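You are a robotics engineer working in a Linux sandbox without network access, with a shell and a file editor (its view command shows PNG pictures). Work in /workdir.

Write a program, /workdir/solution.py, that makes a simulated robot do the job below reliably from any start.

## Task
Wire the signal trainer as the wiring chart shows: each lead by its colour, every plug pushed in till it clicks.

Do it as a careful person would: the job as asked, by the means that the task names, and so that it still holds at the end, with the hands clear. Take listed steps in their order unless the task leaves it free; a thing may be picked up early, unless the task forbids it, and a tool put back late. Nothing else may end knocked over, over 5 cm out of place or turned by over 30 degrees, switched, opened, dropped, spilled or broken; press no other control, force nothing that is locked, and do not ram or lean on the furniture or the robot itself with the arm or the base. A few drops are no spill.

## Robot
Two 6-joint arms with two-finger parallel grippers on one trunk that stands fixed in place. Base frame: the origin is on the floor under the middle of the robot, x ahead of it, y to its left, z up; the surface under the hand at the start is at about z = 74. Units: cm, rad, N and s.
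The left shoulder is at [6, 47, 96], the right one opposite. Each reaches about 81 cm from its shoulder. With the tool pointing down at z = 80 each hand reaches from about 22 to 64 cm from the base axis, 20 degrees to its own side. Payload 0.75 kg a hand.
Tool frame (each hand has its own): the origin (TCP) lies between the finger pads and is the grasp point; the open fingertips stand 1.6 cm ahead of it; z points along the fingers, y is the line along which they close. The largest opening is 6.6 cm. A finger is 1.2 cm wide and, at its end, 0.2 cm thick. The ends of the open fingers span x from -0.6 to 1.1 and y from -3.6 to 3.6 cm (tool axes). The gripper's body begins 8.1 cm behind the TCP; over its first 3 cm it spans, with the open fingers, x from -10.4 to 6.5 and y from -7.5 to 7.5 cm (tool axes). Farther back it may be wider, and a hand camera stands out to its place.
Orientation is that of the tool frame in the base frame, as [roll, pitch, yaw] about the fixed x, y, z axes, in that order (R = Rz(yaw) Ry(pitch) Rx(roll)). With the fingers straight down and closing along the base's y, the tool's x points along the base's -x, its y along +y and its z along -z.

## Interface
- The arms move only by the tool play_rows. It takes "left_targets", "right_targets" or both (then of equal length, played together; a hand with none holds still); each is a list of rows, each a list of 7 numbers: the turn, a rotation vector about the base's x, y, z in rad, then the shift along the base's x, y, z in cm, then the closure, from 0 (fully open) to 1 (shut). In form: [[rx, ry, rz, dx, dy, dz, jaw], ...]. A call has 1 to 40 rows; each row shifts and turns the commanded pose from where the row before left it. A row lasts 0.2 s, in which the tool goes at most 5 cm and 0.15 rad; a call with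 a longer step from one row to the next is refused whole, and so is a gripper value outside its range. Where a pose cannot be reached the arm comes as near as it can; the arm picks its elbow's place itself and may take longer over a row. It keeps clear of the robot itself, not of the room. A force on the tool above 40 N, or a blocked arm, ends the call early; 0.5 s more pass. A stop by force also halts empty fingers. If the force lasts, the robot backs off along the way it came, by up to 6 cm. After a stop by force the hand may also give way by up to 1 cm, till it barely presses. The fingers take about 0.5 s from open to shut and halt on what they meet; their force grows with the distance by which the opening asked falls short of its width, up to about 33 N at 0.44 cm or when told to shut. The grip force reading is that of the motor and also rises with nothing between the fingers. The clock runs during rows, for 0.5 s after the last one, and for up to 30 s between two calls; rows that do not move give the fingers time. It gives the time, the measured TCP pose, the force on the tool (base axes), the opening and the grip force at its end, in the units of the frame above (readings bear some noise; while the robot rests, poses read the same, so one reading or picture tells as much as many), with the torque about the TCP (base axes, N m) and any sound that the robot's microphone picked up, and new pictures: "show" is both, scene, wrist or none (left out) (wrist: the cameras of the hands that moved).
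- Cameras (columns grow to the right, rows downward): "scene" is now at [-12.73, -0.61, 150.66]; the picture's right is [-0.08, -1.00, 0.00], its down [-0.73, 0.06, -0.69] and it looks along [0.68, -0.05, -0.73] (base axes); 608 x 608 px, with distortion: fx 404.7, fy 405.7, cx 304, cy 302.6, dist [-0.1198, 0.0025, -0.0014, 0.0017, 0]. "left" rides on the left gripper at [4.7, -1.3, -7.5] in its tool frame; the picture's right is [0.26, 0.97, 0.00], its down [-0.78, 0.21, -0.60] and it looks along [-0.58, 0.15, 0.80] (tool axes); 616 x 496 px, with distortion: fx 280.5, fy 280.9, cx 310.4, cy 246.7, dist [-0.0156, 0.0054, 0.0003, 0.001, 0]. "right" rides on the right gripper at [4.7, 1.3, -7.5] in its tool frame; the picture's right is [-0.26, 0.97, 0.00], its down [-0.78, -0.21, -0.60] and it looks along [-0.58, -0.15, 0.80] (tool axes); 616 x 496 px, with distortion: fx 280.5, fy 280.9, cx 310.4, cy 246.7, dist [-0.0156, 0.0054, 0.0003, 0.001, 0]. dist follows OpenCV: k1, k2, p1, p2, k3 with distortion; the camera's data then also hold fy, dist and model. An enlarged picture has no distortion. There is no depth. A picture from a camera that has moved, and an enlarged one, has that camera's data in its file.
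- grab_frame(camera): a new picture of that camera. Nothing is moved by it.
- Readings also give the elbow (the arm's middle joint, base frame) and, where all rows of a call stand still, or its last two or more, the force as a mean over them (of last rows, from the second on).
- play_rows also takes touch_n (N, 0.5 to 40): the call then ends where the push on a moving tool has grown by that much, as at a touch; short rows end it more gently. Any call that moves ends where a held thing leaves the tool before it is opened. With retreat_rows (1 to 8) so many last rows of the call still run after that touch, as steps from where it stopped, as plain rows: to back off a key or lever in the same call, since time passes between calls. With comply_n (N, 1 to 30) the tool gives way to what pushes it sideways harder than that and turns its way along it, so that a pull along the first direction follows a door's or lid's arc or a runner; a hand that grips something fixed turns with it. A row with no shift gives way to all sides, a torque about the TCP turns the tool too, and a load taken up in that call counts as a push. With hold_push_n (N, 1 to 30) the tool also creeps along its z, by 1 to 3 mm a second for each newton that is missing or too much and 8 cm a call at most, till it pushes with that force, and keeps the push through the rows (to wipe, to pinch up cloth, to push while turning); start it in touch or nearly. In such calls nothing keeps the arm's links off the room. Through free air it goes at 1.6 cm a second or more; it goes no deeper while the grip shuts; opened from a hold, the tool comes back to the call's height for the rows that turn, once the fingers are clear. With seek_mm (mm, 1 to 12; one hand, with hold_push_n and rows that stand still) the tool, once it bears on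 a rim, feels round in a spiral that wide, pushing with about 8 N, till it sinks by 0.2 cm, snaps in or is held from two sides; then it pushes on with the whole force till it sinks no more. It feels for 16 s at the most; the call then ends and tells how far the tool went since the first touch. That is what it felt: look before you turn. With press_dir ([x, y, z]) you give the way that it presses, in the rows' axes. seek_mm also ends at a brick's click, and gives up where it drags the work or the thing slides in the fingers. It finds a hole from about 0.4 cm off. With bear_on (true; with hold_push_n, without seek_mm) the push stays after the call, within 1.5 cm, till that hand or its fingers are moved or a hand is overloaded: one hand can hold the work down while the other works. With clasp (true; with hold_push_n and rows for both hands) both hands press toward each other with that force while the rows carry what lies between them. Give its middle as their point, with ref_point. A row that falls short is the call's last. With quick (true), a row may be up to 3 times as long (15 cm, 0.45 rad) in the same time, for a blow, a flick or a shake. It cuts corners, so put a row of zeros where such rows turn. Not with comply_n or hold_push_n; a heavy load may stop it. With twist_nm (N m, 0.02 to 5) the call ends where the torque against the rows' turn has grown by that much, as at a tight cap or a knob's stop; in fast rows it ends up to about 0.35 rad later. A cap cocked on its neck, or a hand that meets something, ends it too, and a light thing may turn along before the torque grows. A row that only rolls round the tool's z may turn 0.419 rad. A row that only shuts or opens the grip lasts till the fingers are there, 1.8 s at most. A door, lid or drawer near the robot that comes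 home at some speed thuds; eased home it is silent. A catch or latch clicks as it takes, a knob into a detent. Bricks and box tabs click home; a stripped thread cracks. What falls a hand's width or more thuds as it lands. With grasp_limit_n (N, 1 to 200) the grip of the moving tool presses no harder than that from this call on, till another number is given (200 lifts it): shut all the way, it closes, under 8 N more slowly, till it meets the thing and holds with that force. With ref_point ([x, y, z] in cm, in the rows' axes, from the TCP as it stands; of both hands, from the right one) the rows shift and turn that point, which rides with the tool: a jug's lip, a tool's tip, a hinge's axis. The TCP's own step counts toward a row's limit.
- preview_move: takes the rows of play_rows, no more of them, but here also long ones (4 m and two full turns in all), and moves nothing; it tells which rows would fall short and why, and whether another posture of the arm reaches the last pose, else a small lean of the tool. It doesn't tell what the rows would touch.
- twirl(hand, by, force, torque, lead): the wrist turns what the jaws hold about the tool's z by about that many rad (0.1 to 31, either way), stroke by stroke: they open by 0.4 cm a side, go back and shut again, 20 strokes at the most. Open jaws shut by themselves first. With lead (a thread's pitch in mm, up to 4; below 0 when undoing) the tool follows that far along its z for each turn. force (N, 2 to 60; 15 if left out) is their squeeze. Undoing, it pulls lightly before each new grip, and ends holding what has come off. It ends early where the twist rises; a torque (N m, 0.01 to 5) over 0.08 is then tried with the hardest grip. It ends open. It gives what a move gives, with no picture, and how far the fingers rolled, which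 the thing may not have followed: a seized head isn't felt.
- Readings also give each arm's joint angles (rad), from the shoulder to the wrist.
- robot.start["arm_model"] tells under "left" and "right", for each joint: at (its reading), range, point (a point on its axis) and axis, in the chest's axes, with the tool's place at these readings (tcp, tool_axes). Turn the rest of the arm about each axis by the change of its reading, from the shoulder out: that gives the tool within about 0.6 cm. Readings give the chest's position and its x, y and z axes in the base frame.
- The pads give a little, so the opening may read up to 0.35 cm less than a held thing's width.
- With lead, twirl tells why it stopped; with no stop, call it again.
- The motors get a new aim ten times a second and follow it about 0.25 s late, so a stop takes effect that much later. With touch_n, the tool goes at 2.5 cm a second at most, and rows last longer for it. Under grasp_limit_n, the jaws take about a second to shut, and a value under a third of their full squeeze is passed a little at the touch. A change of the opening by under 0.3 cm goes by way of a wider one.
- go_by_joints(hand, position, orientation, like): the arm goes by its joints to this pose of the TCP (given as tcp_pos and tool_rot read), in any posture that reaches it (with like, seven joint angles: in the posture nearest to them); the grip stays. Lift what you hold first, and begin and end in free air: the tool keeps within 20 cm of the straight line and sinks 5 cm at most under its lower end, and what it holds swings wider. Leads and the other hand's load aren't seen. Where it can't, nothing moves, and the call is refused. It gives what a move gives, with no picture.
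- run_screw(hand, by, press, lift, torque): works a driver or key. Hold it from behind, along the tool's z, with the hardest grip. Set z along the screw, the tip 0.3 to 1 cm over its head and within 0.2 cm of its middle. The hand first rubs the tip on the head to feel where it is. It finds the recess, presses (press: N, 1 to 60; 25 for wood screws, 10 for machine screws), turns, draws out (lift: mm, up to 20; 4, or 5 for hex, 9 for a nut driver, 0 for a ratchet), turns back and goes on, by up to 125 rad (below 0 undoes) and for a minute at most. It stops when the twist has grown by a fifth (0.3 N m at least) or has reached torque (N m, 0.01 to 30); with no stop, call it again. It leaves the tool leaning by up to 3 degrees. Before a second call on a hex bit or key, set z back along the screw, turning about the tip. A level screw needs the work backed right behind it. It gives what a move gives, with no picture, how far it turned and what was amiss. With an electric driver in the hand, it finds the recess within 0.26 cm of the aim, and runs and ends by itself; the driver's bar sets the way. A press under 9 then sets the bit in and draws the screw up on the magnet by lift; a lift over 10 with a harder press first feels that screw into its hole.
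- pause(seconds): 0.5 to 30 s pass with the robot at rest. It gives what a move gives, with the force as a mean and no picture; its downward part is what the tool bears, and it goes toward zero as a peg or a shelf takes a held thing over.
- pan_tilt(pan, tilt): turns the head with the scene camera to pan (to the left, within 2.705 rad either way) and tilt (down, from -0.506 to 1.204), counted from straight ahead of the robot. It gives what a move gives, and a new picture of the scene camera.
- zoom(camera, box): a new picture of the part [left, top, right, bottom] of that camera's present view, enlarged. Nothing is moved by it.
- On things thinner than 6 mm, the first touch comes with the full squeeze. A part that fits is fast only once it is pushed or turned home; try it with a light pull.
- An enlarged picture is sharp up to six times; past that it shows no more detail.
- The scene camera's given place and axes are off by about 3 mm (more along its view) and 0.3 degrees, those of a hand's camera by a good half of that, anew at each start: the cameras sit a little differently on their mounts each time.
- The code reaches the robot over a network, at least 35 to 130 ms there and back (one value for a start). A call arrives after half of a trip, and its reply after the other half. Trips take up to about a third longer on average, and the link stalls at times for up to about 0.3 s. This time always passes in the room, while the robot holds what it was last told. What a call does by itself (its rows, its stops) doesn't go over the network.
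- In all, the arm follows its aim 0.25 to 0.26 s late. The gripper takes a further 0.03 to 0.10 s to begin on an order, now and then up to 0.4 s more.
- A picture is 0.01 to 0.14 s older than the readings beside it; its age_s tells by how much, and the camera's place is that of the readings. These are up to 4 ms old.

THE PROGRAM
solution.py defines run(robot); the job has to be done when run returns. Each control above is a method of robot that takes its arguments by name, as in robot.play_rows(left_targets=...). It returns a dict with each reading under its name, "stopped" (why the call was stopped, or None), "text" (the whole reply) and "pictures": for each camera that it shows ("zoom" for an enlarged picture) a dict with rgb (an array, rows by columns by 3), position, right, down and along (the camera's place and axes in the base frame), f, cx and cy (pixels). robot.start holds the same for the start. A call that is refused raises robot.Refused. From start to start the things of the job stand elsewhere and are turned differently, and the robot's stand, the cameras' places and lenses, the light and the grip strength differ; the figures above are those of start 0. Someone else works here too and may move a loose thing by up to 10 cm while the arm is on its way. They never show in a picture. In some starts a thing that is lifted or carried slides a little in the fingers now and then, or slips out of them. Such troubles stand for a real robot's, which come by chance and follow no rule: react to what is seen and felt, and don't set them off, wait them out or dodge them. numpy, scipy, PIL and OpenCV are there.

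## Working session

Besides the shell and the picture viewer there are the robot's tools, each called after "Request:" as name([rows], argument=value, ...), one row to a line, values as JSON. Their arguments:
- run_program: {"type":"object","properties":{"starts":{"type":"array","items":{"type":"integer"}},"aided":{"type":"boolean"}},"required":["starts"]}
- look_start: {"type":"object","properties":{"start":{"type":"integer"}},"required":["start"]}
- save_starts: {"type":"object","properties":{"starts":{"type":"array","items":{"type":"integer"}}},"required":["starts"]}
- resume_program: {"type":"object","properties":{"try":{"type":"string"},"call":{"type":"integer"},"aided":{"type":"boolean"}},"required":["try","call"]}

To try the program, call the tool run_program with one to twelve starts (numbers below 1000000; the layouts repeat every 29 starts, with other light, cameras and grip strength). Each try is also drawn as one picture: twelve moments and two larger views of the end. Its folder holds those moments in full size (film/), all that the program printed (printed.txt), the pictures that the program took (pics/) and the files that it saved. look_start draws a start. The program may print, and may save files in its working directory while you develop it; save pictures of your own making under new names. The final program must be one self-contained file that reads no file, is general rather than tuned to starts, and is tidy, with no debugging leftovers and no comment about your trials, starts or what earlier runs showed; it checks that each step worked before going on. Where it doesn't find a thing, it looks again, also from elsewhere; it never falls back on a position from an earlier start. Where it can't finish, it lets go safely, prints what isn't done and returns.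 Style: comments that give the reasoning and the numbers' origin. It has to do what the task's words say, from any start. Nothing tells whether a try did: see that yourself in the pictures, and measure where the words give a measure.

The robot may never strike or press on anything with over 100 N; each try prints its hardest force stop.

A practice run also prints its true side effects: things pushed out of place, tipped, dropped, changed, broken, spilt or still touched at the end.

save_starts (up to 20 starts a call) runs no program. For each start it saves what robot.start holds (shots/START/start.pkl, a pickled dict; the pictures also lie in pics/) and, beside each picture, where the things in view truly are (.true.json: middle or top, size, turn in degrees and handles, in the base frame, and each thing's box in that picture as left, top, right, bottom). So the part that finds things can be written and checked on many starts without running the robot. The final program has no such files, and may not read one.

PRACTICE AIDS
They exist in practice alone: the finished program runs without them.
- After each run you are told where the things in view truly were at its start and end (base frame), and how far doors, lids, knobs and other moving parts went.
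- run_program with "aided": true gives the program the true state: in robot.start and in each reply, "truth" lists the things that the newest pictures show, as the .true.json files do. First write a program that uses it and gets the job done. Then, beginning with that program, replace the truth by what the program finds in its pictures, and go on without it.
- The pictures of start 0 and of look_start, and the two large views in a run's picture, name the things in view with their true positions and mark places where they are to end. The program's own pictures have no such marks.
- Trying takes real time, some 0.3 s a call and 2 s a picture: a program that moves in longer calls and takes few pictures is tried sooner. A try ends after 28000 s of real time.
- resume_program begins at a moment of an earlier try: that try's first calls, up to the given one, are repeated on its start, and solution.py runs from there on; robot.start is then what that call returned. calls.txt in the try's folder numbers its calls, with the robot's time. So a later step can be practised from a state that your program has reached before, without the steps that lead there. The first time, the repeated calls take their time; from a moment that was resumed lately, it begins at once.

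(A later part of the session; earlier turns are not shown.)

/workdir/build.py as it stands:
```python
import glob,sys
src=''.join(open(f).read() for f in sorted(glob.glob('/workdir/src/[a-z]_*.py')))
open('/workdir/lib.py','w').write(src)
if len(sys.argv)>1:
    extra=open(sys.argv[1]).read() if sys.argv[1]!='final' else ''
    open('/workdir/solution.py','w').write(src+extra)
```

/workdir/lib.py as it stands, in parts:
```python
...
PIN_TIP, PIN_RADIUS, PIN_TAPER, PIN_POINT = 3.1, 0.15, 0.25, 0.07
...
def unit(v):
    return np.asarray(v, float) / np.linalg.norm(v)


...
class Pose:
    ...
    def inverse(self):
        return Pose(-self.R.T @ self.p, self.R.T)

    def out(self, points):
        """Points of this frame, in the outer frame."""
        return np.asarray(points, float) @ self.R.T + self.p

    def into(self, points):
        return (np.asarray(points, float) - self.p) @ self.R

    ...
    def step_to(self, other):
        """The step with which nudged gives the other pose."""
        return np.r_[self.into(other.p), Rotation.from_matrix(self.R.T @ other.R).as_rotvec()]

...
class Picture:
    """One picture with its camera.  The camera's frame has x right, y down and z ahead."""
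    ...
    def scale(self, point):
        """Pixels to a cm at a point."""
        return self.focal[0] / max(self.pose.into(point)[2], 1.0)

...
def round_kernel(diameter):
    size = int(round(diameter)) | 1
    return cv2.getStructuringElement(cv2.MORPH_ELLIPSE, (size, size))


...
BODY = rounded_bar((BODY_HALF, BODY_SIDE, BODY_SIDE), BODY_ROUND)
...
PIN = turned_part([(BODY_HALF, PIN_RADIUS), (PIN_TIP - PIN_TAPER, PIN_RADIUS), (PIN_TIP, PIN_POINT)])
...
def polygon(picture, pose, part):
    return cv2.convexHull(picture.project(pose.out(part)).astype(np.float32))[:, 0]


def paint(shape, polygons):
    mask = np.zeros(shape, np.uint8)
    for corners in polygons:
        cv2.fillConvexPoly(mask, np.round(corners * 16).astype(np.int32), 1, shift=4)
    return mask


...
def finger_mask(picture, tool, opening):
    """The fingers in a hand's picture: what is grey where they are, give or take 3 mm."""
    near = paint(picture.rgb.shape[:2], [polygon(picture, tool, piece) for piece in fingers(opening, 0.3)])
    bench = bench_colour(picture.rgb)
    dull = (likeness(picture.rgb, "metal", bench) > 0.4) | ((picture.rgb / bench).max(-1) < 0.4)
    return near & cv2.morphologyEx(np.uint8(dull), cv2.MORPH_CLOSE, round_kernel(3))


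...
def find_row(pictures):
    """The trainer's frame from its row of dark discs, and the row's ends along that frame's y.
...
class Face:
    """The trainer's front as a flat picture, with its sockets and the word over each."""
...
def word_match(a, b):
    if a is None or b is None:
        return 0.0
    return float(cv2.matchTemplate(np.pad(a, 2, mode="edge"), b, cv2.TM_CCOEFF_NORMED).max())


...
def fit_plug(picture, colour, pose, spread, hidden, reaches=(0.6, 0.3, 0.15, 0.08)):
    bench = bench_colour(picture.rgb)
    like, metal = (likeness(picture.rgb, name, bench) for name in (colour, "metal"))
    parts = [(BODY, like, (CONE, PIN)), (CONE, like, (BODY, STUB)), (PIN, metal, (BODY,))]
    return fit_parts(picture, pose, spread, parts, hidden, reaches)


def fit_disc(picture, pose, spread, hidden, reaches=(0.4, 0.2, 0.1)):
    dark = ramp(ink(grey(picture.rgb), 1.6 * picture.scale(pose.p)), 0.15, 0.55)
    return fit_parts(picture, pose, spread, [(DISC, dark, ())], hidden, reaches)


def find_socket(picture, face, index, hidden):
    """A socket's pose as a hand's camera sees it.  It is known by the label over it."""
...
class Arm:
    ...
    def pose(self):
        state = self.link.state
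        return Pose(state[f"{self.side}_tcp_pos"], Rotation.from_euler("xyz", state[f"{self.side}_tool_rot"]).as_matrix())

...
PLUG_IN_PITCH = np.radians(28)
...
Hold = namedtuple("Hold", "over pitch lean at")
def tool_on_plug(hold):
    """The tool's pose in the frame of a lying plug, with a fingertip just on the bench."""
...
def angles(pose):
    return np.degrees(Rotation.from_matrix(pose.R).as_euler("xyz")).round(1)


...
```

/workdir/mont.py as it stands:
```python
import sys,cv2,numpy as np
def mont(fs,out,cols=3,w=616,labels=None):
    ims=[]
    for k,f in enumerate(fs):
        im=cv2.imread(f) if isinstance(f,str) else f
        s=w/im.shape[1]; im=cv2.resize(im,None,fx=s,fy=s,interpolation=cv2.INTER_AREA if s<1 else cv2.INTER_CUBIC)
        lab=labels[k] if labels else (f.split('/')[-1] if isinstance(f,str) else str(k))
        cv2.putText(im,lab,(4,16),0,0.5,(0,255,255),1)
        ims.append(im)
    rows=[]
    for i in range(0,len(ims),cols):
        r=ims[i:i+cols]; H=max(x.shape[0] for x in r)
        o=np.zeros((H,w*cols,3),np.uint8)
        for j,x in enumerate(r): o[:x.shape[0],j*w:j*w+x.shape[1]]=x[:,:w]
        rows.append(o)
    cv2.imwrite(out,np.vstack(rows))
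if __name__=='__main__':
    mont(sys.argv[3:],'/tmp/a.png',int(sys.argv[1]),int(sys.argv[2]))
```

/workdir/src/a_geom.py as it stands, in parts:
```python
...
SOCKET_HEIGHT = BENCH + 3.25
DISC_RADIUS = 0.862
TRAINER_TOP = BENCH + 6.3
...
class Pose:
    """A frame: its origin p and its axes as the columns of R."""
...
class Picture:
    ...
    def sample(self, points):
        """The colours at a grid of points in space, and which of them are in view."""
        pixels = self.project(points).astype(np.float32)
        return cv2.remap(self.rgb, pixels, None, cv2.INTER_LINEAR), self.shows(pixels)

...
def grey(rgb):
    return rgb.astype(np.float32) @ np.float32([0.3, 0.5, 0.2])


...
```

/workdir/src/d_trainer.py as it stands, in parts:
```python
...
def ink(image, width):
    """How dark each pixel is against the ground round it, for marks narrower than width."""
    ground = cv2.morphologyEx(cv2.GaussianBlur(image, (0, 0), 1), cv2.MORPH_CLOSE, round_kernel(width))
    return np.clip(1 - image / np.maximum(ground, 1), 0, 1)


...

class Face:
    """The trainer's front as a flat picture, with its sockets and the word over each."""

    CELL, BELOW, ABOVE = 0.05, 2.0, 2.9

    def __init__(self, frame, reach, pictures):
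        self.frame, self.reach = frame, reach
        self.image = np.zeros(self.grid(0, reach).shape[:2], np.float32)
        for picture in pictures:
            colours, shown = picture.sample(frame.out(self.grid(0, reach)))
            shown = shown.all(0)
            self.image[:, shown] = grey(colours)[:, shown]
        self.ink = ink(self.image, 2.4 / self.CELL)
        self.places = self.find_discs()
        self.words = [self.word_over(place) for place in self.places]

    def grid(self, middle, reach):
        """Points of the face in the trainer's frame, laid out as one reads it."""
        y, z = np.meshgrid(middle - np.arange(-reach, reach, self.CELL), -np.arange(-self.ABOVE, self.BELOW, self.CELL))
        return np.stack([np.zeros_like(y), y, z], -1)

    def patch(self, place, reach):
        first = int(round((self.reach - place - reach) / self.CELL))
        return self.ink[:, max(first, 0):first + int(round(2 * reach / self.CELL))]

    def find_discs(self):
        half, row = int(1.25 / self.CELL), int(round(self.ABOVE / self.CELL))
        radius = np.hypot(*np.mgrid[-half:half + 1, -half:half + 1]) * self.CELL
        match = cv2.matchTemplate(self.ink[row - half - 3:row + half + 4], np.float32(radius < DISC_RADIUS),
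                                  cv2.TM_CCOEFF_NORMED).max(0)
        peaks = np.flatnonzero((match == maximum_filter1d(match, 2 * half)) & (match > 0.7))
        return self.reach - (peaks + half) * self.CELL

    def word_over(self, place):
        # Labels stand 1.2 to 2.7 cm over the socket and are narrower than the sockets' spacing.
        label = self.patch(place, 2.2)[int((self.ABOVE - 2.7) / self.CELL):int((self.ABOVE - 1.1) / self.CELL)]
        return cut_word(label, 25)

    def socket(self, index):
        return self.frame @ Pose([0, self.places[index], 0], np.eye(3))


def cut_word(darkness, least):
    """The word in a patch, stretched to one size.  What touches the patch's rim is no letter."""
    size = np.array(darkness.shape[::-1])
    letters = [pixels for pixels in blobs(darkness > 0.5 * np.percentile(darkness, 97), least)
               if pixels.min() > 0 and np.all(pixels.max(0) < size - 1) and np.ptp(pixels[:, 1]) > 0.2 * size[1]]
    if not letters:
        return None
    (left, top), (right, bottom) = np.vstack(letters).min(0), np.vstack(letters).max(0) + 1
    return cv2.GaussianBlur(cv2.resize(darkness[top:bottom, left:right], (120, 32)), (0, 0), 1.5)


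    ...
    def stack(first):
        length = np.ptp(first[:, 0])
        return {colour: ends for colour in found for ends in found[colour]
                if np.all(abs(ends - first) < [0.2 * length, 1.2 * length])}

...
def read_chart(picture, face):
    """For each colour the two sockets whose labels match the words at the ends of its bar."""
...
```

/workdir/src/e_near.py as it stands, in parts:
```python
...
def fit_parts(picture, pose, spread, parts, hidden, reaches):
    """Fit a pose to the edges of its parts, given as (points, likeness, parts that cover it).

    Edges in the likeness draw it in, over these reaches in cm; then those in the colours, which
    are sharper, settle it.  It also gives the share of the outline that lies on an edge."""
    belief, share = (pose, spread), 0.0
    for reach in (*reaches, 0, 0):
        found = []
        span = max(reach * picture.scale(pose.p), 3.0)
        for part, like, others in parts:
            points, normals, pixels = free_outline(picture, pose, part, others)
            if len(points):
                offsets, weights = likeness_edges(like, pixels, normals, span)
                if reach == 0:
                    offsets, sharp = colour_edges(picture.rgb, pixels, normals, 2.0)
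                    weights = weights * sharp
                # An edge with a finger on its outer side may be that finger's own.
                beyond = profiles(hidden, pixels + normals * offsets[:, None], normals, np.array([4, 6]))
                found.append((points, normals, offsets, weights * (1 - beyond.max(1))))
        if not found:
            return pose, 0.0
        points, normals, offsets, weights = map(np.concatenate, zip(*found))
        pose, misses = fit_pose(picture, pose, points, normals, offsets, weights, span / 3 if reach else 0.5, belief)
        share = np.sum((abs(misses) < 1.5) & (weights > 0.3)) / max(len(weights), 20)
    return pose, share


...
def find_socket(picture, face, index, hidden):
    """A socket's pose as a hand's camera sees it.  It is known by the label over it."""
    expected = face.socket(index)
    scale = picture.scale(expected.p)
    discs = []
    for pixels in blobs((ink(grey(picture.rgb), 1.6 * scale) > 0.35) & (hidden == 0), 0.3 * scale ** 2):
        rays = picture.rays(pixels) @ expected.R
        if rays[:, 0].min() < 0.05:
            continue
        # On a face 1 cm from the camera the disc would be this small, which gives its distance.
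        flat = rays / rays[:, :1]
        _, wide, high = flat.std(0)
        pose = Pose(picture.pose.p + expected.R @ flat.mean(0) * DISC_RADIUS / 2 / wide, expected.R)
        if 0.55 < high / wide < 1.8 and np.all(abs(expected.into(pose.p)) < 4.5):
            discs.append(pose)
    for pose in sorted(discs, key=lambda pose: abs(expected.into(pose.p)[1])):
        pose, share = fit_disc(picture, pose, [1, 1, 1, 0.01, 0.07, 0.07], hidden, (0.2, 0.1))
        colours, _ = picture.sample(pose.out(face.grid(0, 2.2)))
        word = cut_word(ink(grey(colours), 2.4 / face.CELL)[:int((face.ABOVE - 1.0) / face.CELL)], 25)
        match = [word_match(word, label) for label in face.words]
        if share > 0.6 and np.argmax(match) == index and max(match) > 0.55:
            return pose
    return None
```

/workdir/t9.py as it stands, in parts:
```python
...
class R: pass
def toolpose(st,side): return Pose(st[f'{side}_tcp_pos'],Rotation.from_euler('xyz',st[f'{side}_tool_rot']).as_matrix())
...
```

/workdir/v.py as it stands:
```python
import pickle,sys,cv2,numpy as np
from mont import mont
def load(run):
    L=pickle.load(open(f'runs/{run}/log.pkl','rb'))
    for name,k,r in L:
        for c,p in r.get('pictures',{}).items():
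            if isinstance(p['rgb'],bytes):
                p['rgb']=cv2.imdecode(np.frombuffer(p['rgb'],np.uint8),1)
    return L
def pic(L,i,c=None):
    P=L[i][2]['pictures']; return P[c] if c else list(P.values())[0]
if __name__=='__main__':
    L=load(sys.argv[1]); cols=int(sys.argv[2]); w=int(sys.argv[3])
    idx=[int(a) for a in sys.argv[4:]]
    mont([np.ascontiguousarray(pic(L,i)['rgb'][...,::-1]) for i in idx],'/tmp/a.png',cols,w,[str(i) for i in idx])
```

```bash
cd /workdir; python3 t9.py 011_start0 17 47 | cut -c1-200; python3 t9.py 011_start1 17 33 | cut -c1-200; python3 v.py 011_start4 3 600 11 16 20
```

```text
17 r 1 cmd [0. 0. 0.] got [ 0.02  0.01 -0.06] lead mrad [ 15.3 -21.7   4.7] went [ 0.7 -0.7 -0.8] rot [ -6. -15.  12.] [3.4, 4.4, 10.3] 
18 r 3 cmd [0.26 0.4  3.95] got [-0.03 -0.01  2.8 ] lead mrad [14.7 11.7  2.5] went [ 0.6 67.3 -5. ] rot [ 19. -28.  14.] [4.1, 5.3, -7.4] 
19 r 15 cmd [20.02 24.19  4.05] got [19.75 24.22  3.93] lead mrad [ 1.9 -3.6  1.5] went [ -82.  -228.5  551.8] rot [ 38. -29.  -2.] [-10.0, -12.3, 2.8] 
21 r 5 cmd [ 1.37  0.06 -4.29] got [ 1.27  0.14 -4.11] lead mrad [  1.9 -11.3  14.1] went [  -6.  -100.6   31.1] rot [ 27. -28.  -5.] [-10.7, -12.8, 3.8] 
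24 r 3 cmd [ 0.87 -0.12 -0.12] got [ 0.88 -0.04 -0.2 ] lead mrad [-0.4 -3.5  1. ] went [ -9.9 -47.2 122.4] rot [ 32. -29.  -2.] [-11.5, -14.0, 3.7] 
26 r 1 cmd [ 0.48 -0.07  0.1 ] got [ 0.55 -0.22  0.01] lead mrad [ 2.6 -3.5  3. ] went [-11.1  -5.5  10.7] rot [ 33. -32.  -0.] [-7.6, -11.1, 4.5] 
28 r 1 cmd [0.34 0.15 0.11] got [0.29 0.32 0.11] lead mrad [ 0.8 -1.  -0.9] went [ -0.9 -12.5  27.3] rot [ 30. -31.  -3.] [-11.1, -14.2, 2.5] 
30 r 1 cmd [ 0.21 -0.03  1.39] got [ 0.1  -0.08 -0.02] lead mrad [ -0.5  29.3 -19.8] went [-2.  -2.3  5.6] rot [ 47. -42.  -4.] [8.6, 11.0, -5.1] 
31 r 1 cmd [ 0.57 -0.09 -0.01] got [ 0.31 -0.16  0.14] lead mrad [-1.  16.3  1.4] went [-8.3  0.8  3. ] rot [ 42. -45.  -7.] [-8.5, -9.6, -1.2] 
32 r 1 cmd [ 0.1   0.06 -0.14] got [-0.01  0.46  0.52] lead mrad [-6.1 10.2 -7.1] went [ 4.4 -1.  17.9] rot [ 36. -41. -10.] [-12.5, -13.3, 0.8] 
33 r 3 cmd [ 0.15 -0.95 -1.14] got [-0.01 -0.2  -0.4 ] lead mrad [-15.3   8.2 -23. ] went [ -2.6   1.  -18.2] rot [ 23. -31. -18.] [4.1, 7.0, 1.5] 
34 r 1 cmd [ 0.09 -0.23 -0.28] got [ 0.02 -0.35 -0.51] lead mrad [-15.3   7.7 -14.7] went [ -3.8  -0.5 -16.9] rot [ 25. -33. -15.] [4.9, 8.3, 1.1] 
35 r 1 cmd [0.33 0.4  0.7 ] got [0.01 0.1  0.29] lead mrad [-17.1   5.   -1.5] went [ 1.9 -0.1 12.9] rot [ 39. -42. -14.] [-14.6, -14.8, 1.4] 
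37 r 1 cmd [ 0.25 -0.01 -0.  ] got [ 0.06  0.14 -0.01] lead mrad [-20.5   4.5  -0.4] went [-0.1 -6.  12. ] rot [ 38. -44. -15.] [-16.7, -17.4, 3.1] 
38 r 1 cmd [ 0.25 -0.01 -0.  ] got [ 0.2   0.04 -0.15] lead mrad [-21.7   8.   -3.1] went [ -2.3 -10.2  16. ] rot [ 40. -44. -16.] [-16.8, -15.4, 0.9] 
39 r 1 cmd [ 0.25 -0.01 -0.  ] got [ 0.19  0.02 -0.02] lead mrad [-22.4   7.4  -1.3] went [-2.7 -6.1 11.9] rot [ 37. -47. -13.] [-18.6, -18.7, 2.9] 
41 r 1 cmd [ 0.25 -0.01 -0.  ] got [ 0.23 -0.02 -0.01] lead mrad [-22.4   6.2   1.7] went [-3.5 -5.6 10.9] rot [ 37. -46. -15.] [-18.5, -16.4, 1.9] 
42 r 1 cmd [ 0.25 -0.01 -0.  ] got [0.12 0.03 0.02] lead mrad [-24.5   4.7   2.4] went [-1.3 -5.6 13.5] rot [ 38. -49. -13.] [-21.0, -19.7, 3.2] 
43 r 1 cmd [ 0.25 -0.01 -0.  ] got [0.1  0.03 0.01] lead mrad [-26.7   3.2   3.1] went [-1.3 -5.7 13.9] rot [ 38. -55.  -9.] [-23.1, -22.8, 4.7] 
45 r 1 cmd [ 0.25 -0.01 -0.  ] got [ 0.23 -0.02  0.01] lead mrad [-25.9   1.4   6.1] went [-4.1 -5.6 11.9] rot [ 39. -54. -13.] [-22.9, -20.6, 6.5] 
46 r 1 cmd [ 0.25 -0.01 -0.  ] got [ 0.28  0.02 -0.02] lead mrad [-25.8   3.4   2.6] went [-3.5 -9.6 18.8] rot [ 39. -54. -13.] [-23.5, -22.8, 5.8] 
47 r 1 cmd [ 0.25 -0.01 -0.  ] got [ 0.01 -0.01  0.01] lead mrad [-28.5  -0.8   7.6] went [-0.7 -3.5 10.6] rot [ 41. -62. -10.] [-4.7, -4.8, 4.3] stopped in row 1 (right hand): the force on the tool p
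17 l 1 cmd [0. 0. 0.] got [ 0.13 -0.02 -0.07] lead mrad [-15.6 -21.2   0.3] went [-0.4 -1.7  1. ] rot [  8.  -9. -16.] [4.0, -3.3, 10.7] 
18 l 3 cmd [ 0.26 -0.4   3.99] got [-0.32 -0.2   2.56] lead mrad [-7.7 19.7 -5.2] went [-7.9 57.6 -1.4] rot [-17. -30. -11.] [2.0, -2.6, -7.2] 
19 l 14 cmd [20.89 -2.39  4.96] got [20.78 -2.55  4.95] lead mrad [  3.1  21.4 -29.2] went [232.3  44.7 139.4] rot [-33. -38. -15.] [-2.4, 1.1, -1.0] 
21 l 6 cmd [-0.38  0.09 -5.03] got [-0.24  0.11 -4.37] lead mrad [  1.2   3.1 -20.1] went [-11.1 -71.  -57.8] rot [-27. -27.  -7.] [-6.8, 7.5, 2.0] 
24 l 4 cmd [ 1.7  -0.11 -0.04] got [ 1.69 -0.32 -0.25] lead mrad [  4.    8.9 -21.3] went [ 25.  -39.9  73.4] rot [-23. -24.  -3.] [-7.4, 7.6, 2.3] 
26 l 1 cmd [-0.01  0.18 -0.13] got [ 0.01  0.17 -0.01] lead mrad [  3.7   6.3 -20.7] went [ 3.3 -2.3  8.1] rot [-21. -23.  -3.] [-5.0, 5.3, 2.3] 
28 l 1 cmd [ 0.38  0.04 -0.12] got [ 0.27  0.05 -0.15] lead mrad [  4.5   4.1 -15. ] went [ 5.1 -7.8 10.1] rot [-18. -23.  -4.] [-8.6, 7.0, 1.8] 
30 l 3 cmd [ 0.74 -0.01  0.02] got [ 0.64 -0.02 -0.07] lead mrad [  4.3   6.2 -18.4] went [ 10.5 -16.4  33.2] rot [-22. -32.   1.] [-8.9, 7.6, 1.1] 
32 l 1 cmd [ 0.25  0.01 -0.  ] got [ 0.07 -0.01  0.01] lead mrad [  7.1   3.9 -14.9] went [ 0.8 -2.6  6.3] rot [-23. -34.  -1.] [-10.0, 7.7, 1.9] 
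33 l 1 cmd [ 0.25  0.01 -0.  ] got [0.14 0.   0.  ] lead mrad [  8.6   2.9 -13.6] went [ 2.1 -3.9  8.5] rot [-23. -36.  -4.] [-13.1, 8.7, 3.8] 
```

View /tmp/a.png

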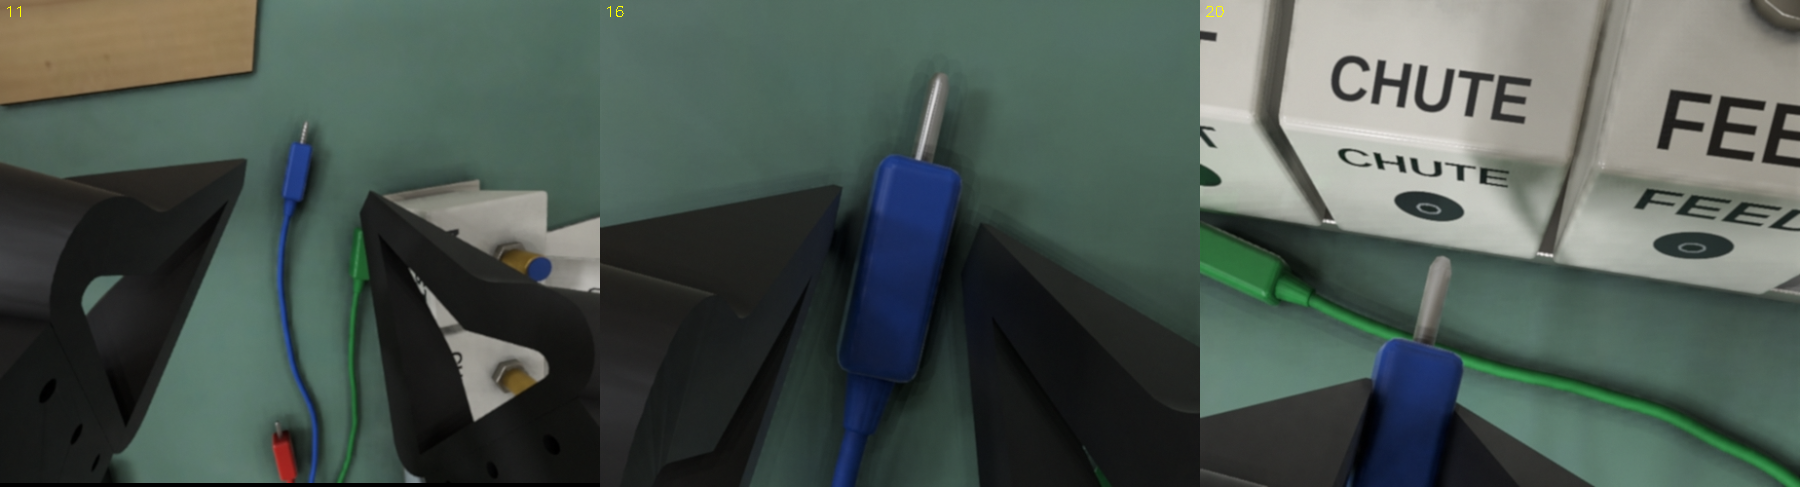

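```bash
cd /workdir; cat > t13.py <<'EOF'
from t9 import *
import lib
def setup(run):
    L=load(run)
    Z=[i for i,(n,k,r) in enumerate(L) if n=='zoom' and k['camera']=='scene']
    P=[Picture(pic(L,i)) for i in Z[:6]]
    frame,half=find_row(P[:2]); return L,Face(frame,half+8,P[2:5])
def state(L,i):
    st={}
    for n,k,r in L[:i+1]: st.update(r)
    return st
if __name__=='__main__':
    L,face=setup('011_start4'); st=state(L,20); P=Picture(pic(L,20))
    ims=[]
    cw=lib.cut_word
    def spy(d,l):
        w=cw(d,l); ims.append(cv2.cvtColor(np.uint8(255-255*d),cv2.COLOR_GRAY2BGR))
        if w is not None: ims.append(cv2.cvtColor(np.uint8(255-255*w),cv2.COLOR_GRAY2BGR)); print(np.round([word_match(w,x) for x in face.words],2))
        return w
    lib.cut_word=spy
    print(lib.find_socket(P,face,1,finger_mask(P,toolpose(st,'left'),1.2)))
    ims.append(cv2.cvtColor(np.uint8(255-255*face.words[1]),cv2.COLOR_GRAY2BGR))
    mont(ims,'/tmp/a.png',4,350)
EOF
python3 t13.py
cat > t14.py <<'EOF'
from t13 import *
for run,side,colour,k,idx in (('011_start0','right','yellow',3,(29,36,40,44,48)),('011_start1','left','yellow',2,(29,31,35,39,43)),('011_start16','right','red',4,(29,31,35,39,43))):
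    L,face=setup(run); st=state(L,20); P=Picture(pic(L,20)); T=toolpose(st,side)
    sock=find_socket(P,face,k,finger_mask(P,T,1.2))
    held=tool_on_plug(Hold(True,PLUG_IN_PITCH,0,0)).inverse()
    st=state(L,22); P=Picture(pic(L,22)); T=toolpose(st,side)
    plug,sh=fit_plug(P,colour,T@held,[.4,.15,.3,.03,.06,.03],finger_mask(P,T,1.2)); held=T.inverse()@plug
    for i in (23,25,27)+idx:
        st=state(L,i); P=Picture(pic(L,i)); T=toolpose(st,side); hid=finger_mask(P,T,1.2)
        plug=T@held; sh=0
        if i>29: plug,sh=fit_plug(P,colour,plug,[.2,.15,.3,.03,.06,.03],hid,(0.15,0.08))
        cov=paint(P.rgb.shape[:2],[polygon(P,plug,p) for p in (BODY,PIN)])
        sock,s=fit_disc(P,sock,[.5,.5,.5,.005,.02,.02] if i==23 else [.15,.15,.15,.005,.01,.01],hid|cv2.dilate(cov,round_kernel(0.2*P.scale(plug.p))))
        tip=sock.into(plug.out([PIN_TIP,0,0])); ax=sock.R.T@plug.R[:,0]; at=tip-ax*tip[0]/ax[0]
        if i>=29: print(run,i,round(sh,2),round(s,2),'tip',tip,'axis at face',at,angles(sock.inverse()@plug),'ray',unit(-sock.into(P.pose.p)),'moved in hand',held.step_to(T.inverse()@plug)*[1,1,1,57,57,57])
EOF
python3 t14.py
```

```text
[0.46 0.35 0.02 0.25 0.21 0.22 0.38 0.3  0.28 0.13 0.17]
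None
011_start0 29 0 0.87 tip [-0.32  0.13  0.04] axis at face [0.   0.13 0.04] [30.2 -0.3 -0. ] ray [ 0.32  0.53 -0.79] moved in hand [-0. -0. -0. -0.  0.  0.]
011_start0 36 0.5 0.87 tip [ 0.02  0.02 -0.02] axis at face [ 0.    0.02 -0.02] [30.8  1.1  1.3] ray [ 0.28  0.55 -0.78] moved in hand [-0.06  0.06 -0.04  0.39  1.55  0.19]
011_start0 40 0.5 0.76 tip [ 0.46  0.2  -0.22] axis at face [ 0.    0.19 -0.21] [30.8  1.4  1.3] ray [ 0.24  0.55 -0.8 ] moved in hand [-0.05  0.05 -0.03  0.29  1.61  0.18]
011_start0 44 0.5 0.7 tip [ 0.91  0.21 -0.23] axis at face [ 0.    0.19 -0.2 ] [30.9  1.9  1.1] ray [ 0.2   0.56 -0.8 ] moved in hand [-0.05  0.05 -0.01  0.49  1.76  0.25]
011_start0 48 0.51 0.14 tip [ 1.39  0.2  -0.26] axis at face [ 0.    0.18 -0.21] [29.7  2.1  0.7] ray [ 0.15  0.56 -0.82] moved in hand [-0.07  0.04 -0.03 -0.52  1.31 -0.08]
011_start1 29 0 0.96 tip [-0.39  0.04 -0.02] axis at face [ 0.    0.04 -0.02] [4.8 0.  0. ] ray [ 0.32 -0.02 -0.95] moved in hand [ 0.  0.  0.  0. -0.  0.]
011_start1 31 0.56 0.86 tip [ 0.18  0.02 -0.24] axis at face [ 0.    0.02 -0.23] [ 5.   1.9 -0.3] ray [ 0.26 -0.02 -0.97] moved in hand [-0.06  0.03 -0.06 -0.03  1.37 -0.2 ]
011_start1 35 0.54 0.74 tip [ 0.71  0.01 -0.25] axis at face [ 0.    0.01 -0.22] [ 5.2  2.3 -0.1] ray [ 0.21 -0.02 -0.98] moved in hand [-0.04  0.01 -0.02  0.08  1.53 -0.27]
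011_start1 39 0.51 0.73 tip [ 1.    0.01 -0.25] axis at face [ 0.   -0.01 -0.21] [5.4 2.4 1.1] ray [ 0.18 -0.01 -0.98] moved in hand [-0.05  0.04 -0.02  0.24  1.35  0.12]
011_start1 43 0.48 0.44 tip [ 1.39  0.02 -0.31] axis at face [ 0.   -0.02 -0.26] [6.2 2.2 1.3] ray [ 0.13 -0.   -0.99] moved in hand [-0.04  0.01 -0.05  0.79  0.92  0.3 ]
011_start16 29 0 0.87 tip [-0.3   0.   -0.04] axis at face [ 0.    0.   -0.04] [ 9.8 -0.  -0. ] ray [ 0.34  0.22 -0.92] moved in hand [-0. -0. -0.  0. -0. -0.]
011_start16 31 0.54 0.86 tip [ 0.2   0.1  -0.28] axis at face [ 0.    0.09 -0.27] [9.7 2.2 1.1] ray [ 0.3   0.22 -0.93] moved in hand [-0.02 -0.01 -0.04 -0.16  2.19  0.51]
011_start16 35 0.52 0.74 tip [ 0.7   0.1  -0.28] axis at face [ 0.    0.09 -0.26] [9.9 2.4 1. ] ray [ 0.25  0.22 -0.94] moved in hand [-0.05 -0.01 -0.01 -0.03  2.3   0.65]
011_start16 39 0.49 0.69 tip [ 0.99  0.11 -0.34] axis at face [ 0.    0.11 -0.3 ] [10.   2.7 -0.2] ray [ 0.22  0.22 -0.95] moved in hand [-0.08 -0.   -0.05 -0.07  2.    0.36]
011_start16 43 0.47 0.26 tip [ 1.38  0.09 -0.37] axis at face [ 0.    0.11 -0.33] [ 8.5  1.7 -0.7] ray [ 0.17  0.22 -0.96] moved in hand [-0.05 -0.01 -0.04 -1.25  0.68  0.05]
```

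View /tmp/a.png

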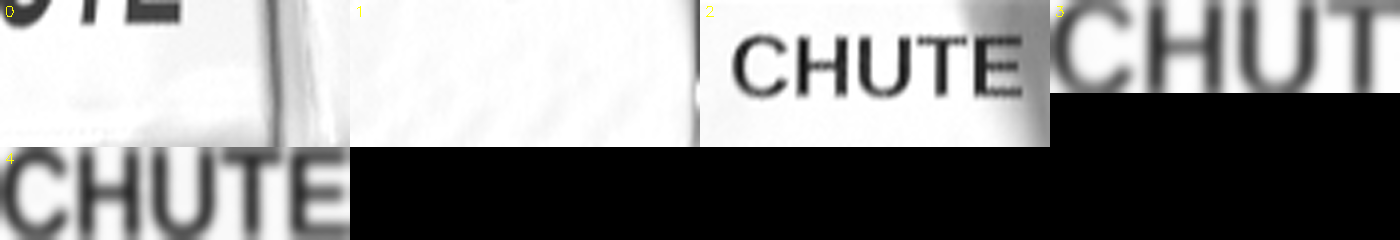

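```bash
cd /workdir; sed -i 's/^DISC_RADIUS = 0.862$/DISC_RADIUS = 0.877/' src/a_geom.py; python3 - <<'EOF'
p='src/d_trainer.py'; s=open(p).read()
old=s[s.index("class Face:"):s.index("def cut_word")]
new='''class Face:
    """The trainer's front as a flat picture, with its sockets and the label over each."""

    CELL = 0.05
    LABEL = (1.1, 2.7)       # a label stands between these heights over its socket

    def __init__(self, frame, reach, pictures):
        self.frame, self.reach, self.pictures = frame, reach, pictures
        self.places = self.find_discs()
        self.labels = [self.label(pictures, self.socket(index)) for index in range(len(self.places))]
        self.words = [cut_word(label, 25) for label in self.labels]

    def flat(self, pictures, pose, reach, low, high):
        """The grey values of the face round a pose, laid out as one reads it."""
        y, z = np.meshgrid(-np.arange(-reach, reach, self.CELL), -np.arange(-high, -low, self.CELL))
        image = np.zeros(y.shape, np.float32)
        for picture in pictures:
            colours, shown = picture.sample(pose.out(np.stack([np.zeros_like(y), y, z], -1)))
            shown = shown.all(0) if len(pictures) > 1 else shown.any(0)
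            image[:, shown] = grey(colours)[:, shown]
        return image

    def find_discs(self):
        half = int(1.25 / self.CELL)
        radius = np.hypot(*np.mgrid[-half:half + 1, -half:half + 1]) * self.CELL
        dark = ink(self.flat(self.pictures, self.frame, self.reach, -1.45, 1.45), 2.4 / self.CELL)
        match = cv2.matchTemplate(dark, np.float32(radius < DISC_RADIUS), cv2.TM_CCOEFF_NORMED).max(0)
        peaks = np.flatnonzero((match == maximum_filter1d(match, 2 * half)) & (match > 0.7))
        return self.reach - (peaks + half) * self.CELL

    def label(self, pictures, socket, margin=0.0):
        """The strokes over a socket.  They are under 5 mm wide, which shadows are not."""
        low, high = self.LABEL
        return ink(self.flat(pictures, socket, 2.2 + margin, low - margin, high + margin), 0.55 / self.CELL)

    def identify(self, picture, socket):
        """Which socket this is by its label, or None."""
        seen = cv2.GaussianBlur(self.label([picture], socket, 0.3), (0, 0), 1)
        match = [cv2.matchTemplate(seen, label[:, 4:-4], cv2.TM_CCOEFF_NORMED).max() for label in self.labels]
        return int(np.argmax(match)) if max(match) > 0.5 else None

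    def socket(self, index):
        return self.frame @ Pose([0, self.places[index], 0], np.eye(3))


'''
s=s.replace(old,new); open(p,'w').write(s)
p='src/e_near.py'; s=open(p).read()
old=s[s.index("        colours, _ = picture.sample(pose.out(face.grid"):s.index("            return pose\n    return None")]
s=s.replace(old,"        if share > 0.6 and face.identify(picture, pose) == index:\n"); open(p,'w').write(s)
EOF
python3 build.py; cat > t15.py <<'EOF'
from t13 import *
def ident(self,picture,socket):
    seen = cv2.GaussianBlur(self.label([picture], socket, 0.3), (0, 0), 1)
    match = np.array([cv2.matchTemplate(seen, label[:, 4:-4], cv2.TM_CCOEFF_NORMED).max() for label in self.labels])
    print('    ',socket.p,match.argmax(),np.sort(match)[::-1][:3])
    return -1
Face.identify=ident
for run,side,k in (('011_start4','left',1),('011_start0','right',3),('011_start1','left',2),('011_start16','right',4)):
    L,face=setup(run); st=state(L,20); P=Picture(pic(L,20)); T=toolpose(st,side)
    print(run,face.places,read_chart(Picture(pic(L,9)),face))
    for j in (k-1,k,k+1):
        print('  ',j); find_socket(P,face,j,finger_mask(P,T,1.2))
EOF
python3 t15.py
```

```text
011_start4 [ 27.25  21.    14.8    8.4    3.85  -0.7   -5.5  -10.05 -14.55 -21.   -27.25] {'red': (np.int64(0), np.int64(4)), 'blue': (np.int64(1), np.int64(5)), 'yellow': (np.int64(2), np.int64(3)), 'green': (np.int64(6), np.int64(10)), 'black': (np.int64(8), np.int64(9))}
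   0
   1
     [54.58 27.69 77.2 ] 1 [0.92 0.5  0.46]
   2
     [54.89 21.3  77.13] 2 [0.47 0.27 0.26]
011_start0 [ 27.21  20.96  14.76   8.31   3.81  -0.69  -5.54 -10.04 -14.54 -20.99 -27.24] {'red': (np.int64(0), np.int64(4)), 'blue': (np.int64(1), np.int64(5)), 'yellow': (np.int64(2), np.int64(3)), 'green': (np.int64(6), np.int64(10)), 'black': (np.int64(8), np.int64(9))}
   2
     [55.04 11.02 76.71] 2 [0.83 0.53 0.49]
   3
     [54.49  3.95 77.2 ] 3 [0.75 0.68 0.67]
   4
     [54.49  3.96 77.2 ] 3 [0.75 0.68 0.67]
011_start1 [ 27.36  21.06  14.81   8.36   3.81  -0.74  -5.59 -10.14 -14.69 -21.14 -27.39] {'red': (np.int64(0), np.int64(4)), 'blue': (np.int64(1), np.int64(5)), 'yellow': (np.int64(2), np.int64(3)), 'green': (np.int64(6), np.int64(10)), 'black': (np.int64(8), np.int64(9))}
   1
   2
     [54.05 16.31 77.17] 2 [0.93 0.53 0.47]
   3
     [54.27  9.83 77.36] 5 [0.28 0.27 0.26]
011_start16 [ 27.2   21.    14.75   8.35   3.85  -0.7   -5.55 -10.05 -14.6  -21.05 -27.3 ] {'red': (np.int64(0), np.int64(4)), 'blue': (np.int64(1), np.int64(5)), 'yellow': (np.int64(2), np.int64(3)), 'green': (np.int64(6), np.int64(10)), 'black': (np.int64(8), np.int64(9))}
   3
     [54.62 -2.32 76.49] 3 [0.94 0.82 0.82]
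   4
     [54.24 -6.91 76.43] 4 [0.95 0.87 0.86]
     [54.63 -2.32 76.49] 3 [0.94 0.82 0.82]
   5
     [ 54.42 -11.68  74.98] 5 [0.16 0.15 0.12]
     [54.24 -6.91 76.43] 4 [0.95 0.87 0.86]
```

```bash
cd /workdir; df -h . | tail -1; free -g | head -2; ls runs/011_start0 runs/011_start0/pics | head -20; du -sh runs/011_start0/*; python3 v.py 011_start1 2 800 43 60 61 58
```

```text
/dev/vda        252G  1.9G   80G   3% /
               total        used        free      shared  buff/cache   available
Mem:               3           0           3           0           0           3
runs/011_start0:
calls.txt
film
film.png
log.pkl
pics
printed.txt
solution.py

runs/011_start0/pics:
000_left.json
000_left.png
000_right.json
000_right.png
000_scene.json
000_scene.png
003_scene.json
003_scene.png
004_zoom.json
004_zoom.png
4.0K	runs/011_start0/calls.txt
1.8M	runs/011_start0/film
892K	runs/011_start0/film.png
12M	runs/011_start0/log.pkl
11M	runs/011_start0/pics
12K	runs/011_start0/printed.txt
64K	runs/011_start0/solution.pyTraceback (most recent call last):
  File "/workdir/v.py", line 15, in <module>
    mont([np.ascontiguousarray(pic(L,i)['rgb'][...,::-1]) for i in idx],'/tmp/a.png',cols,w,[str(i) for i in idx])
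                               ~~~^^^^^
  File "/workdir/v.py", line 11, in pic
    P=L[i][2]['pictures']; return P[c] if c else list(P.values())[0]
                                                 ~~~~~~~~~~~~~~~~^^^
IndexError: list index out of range
```

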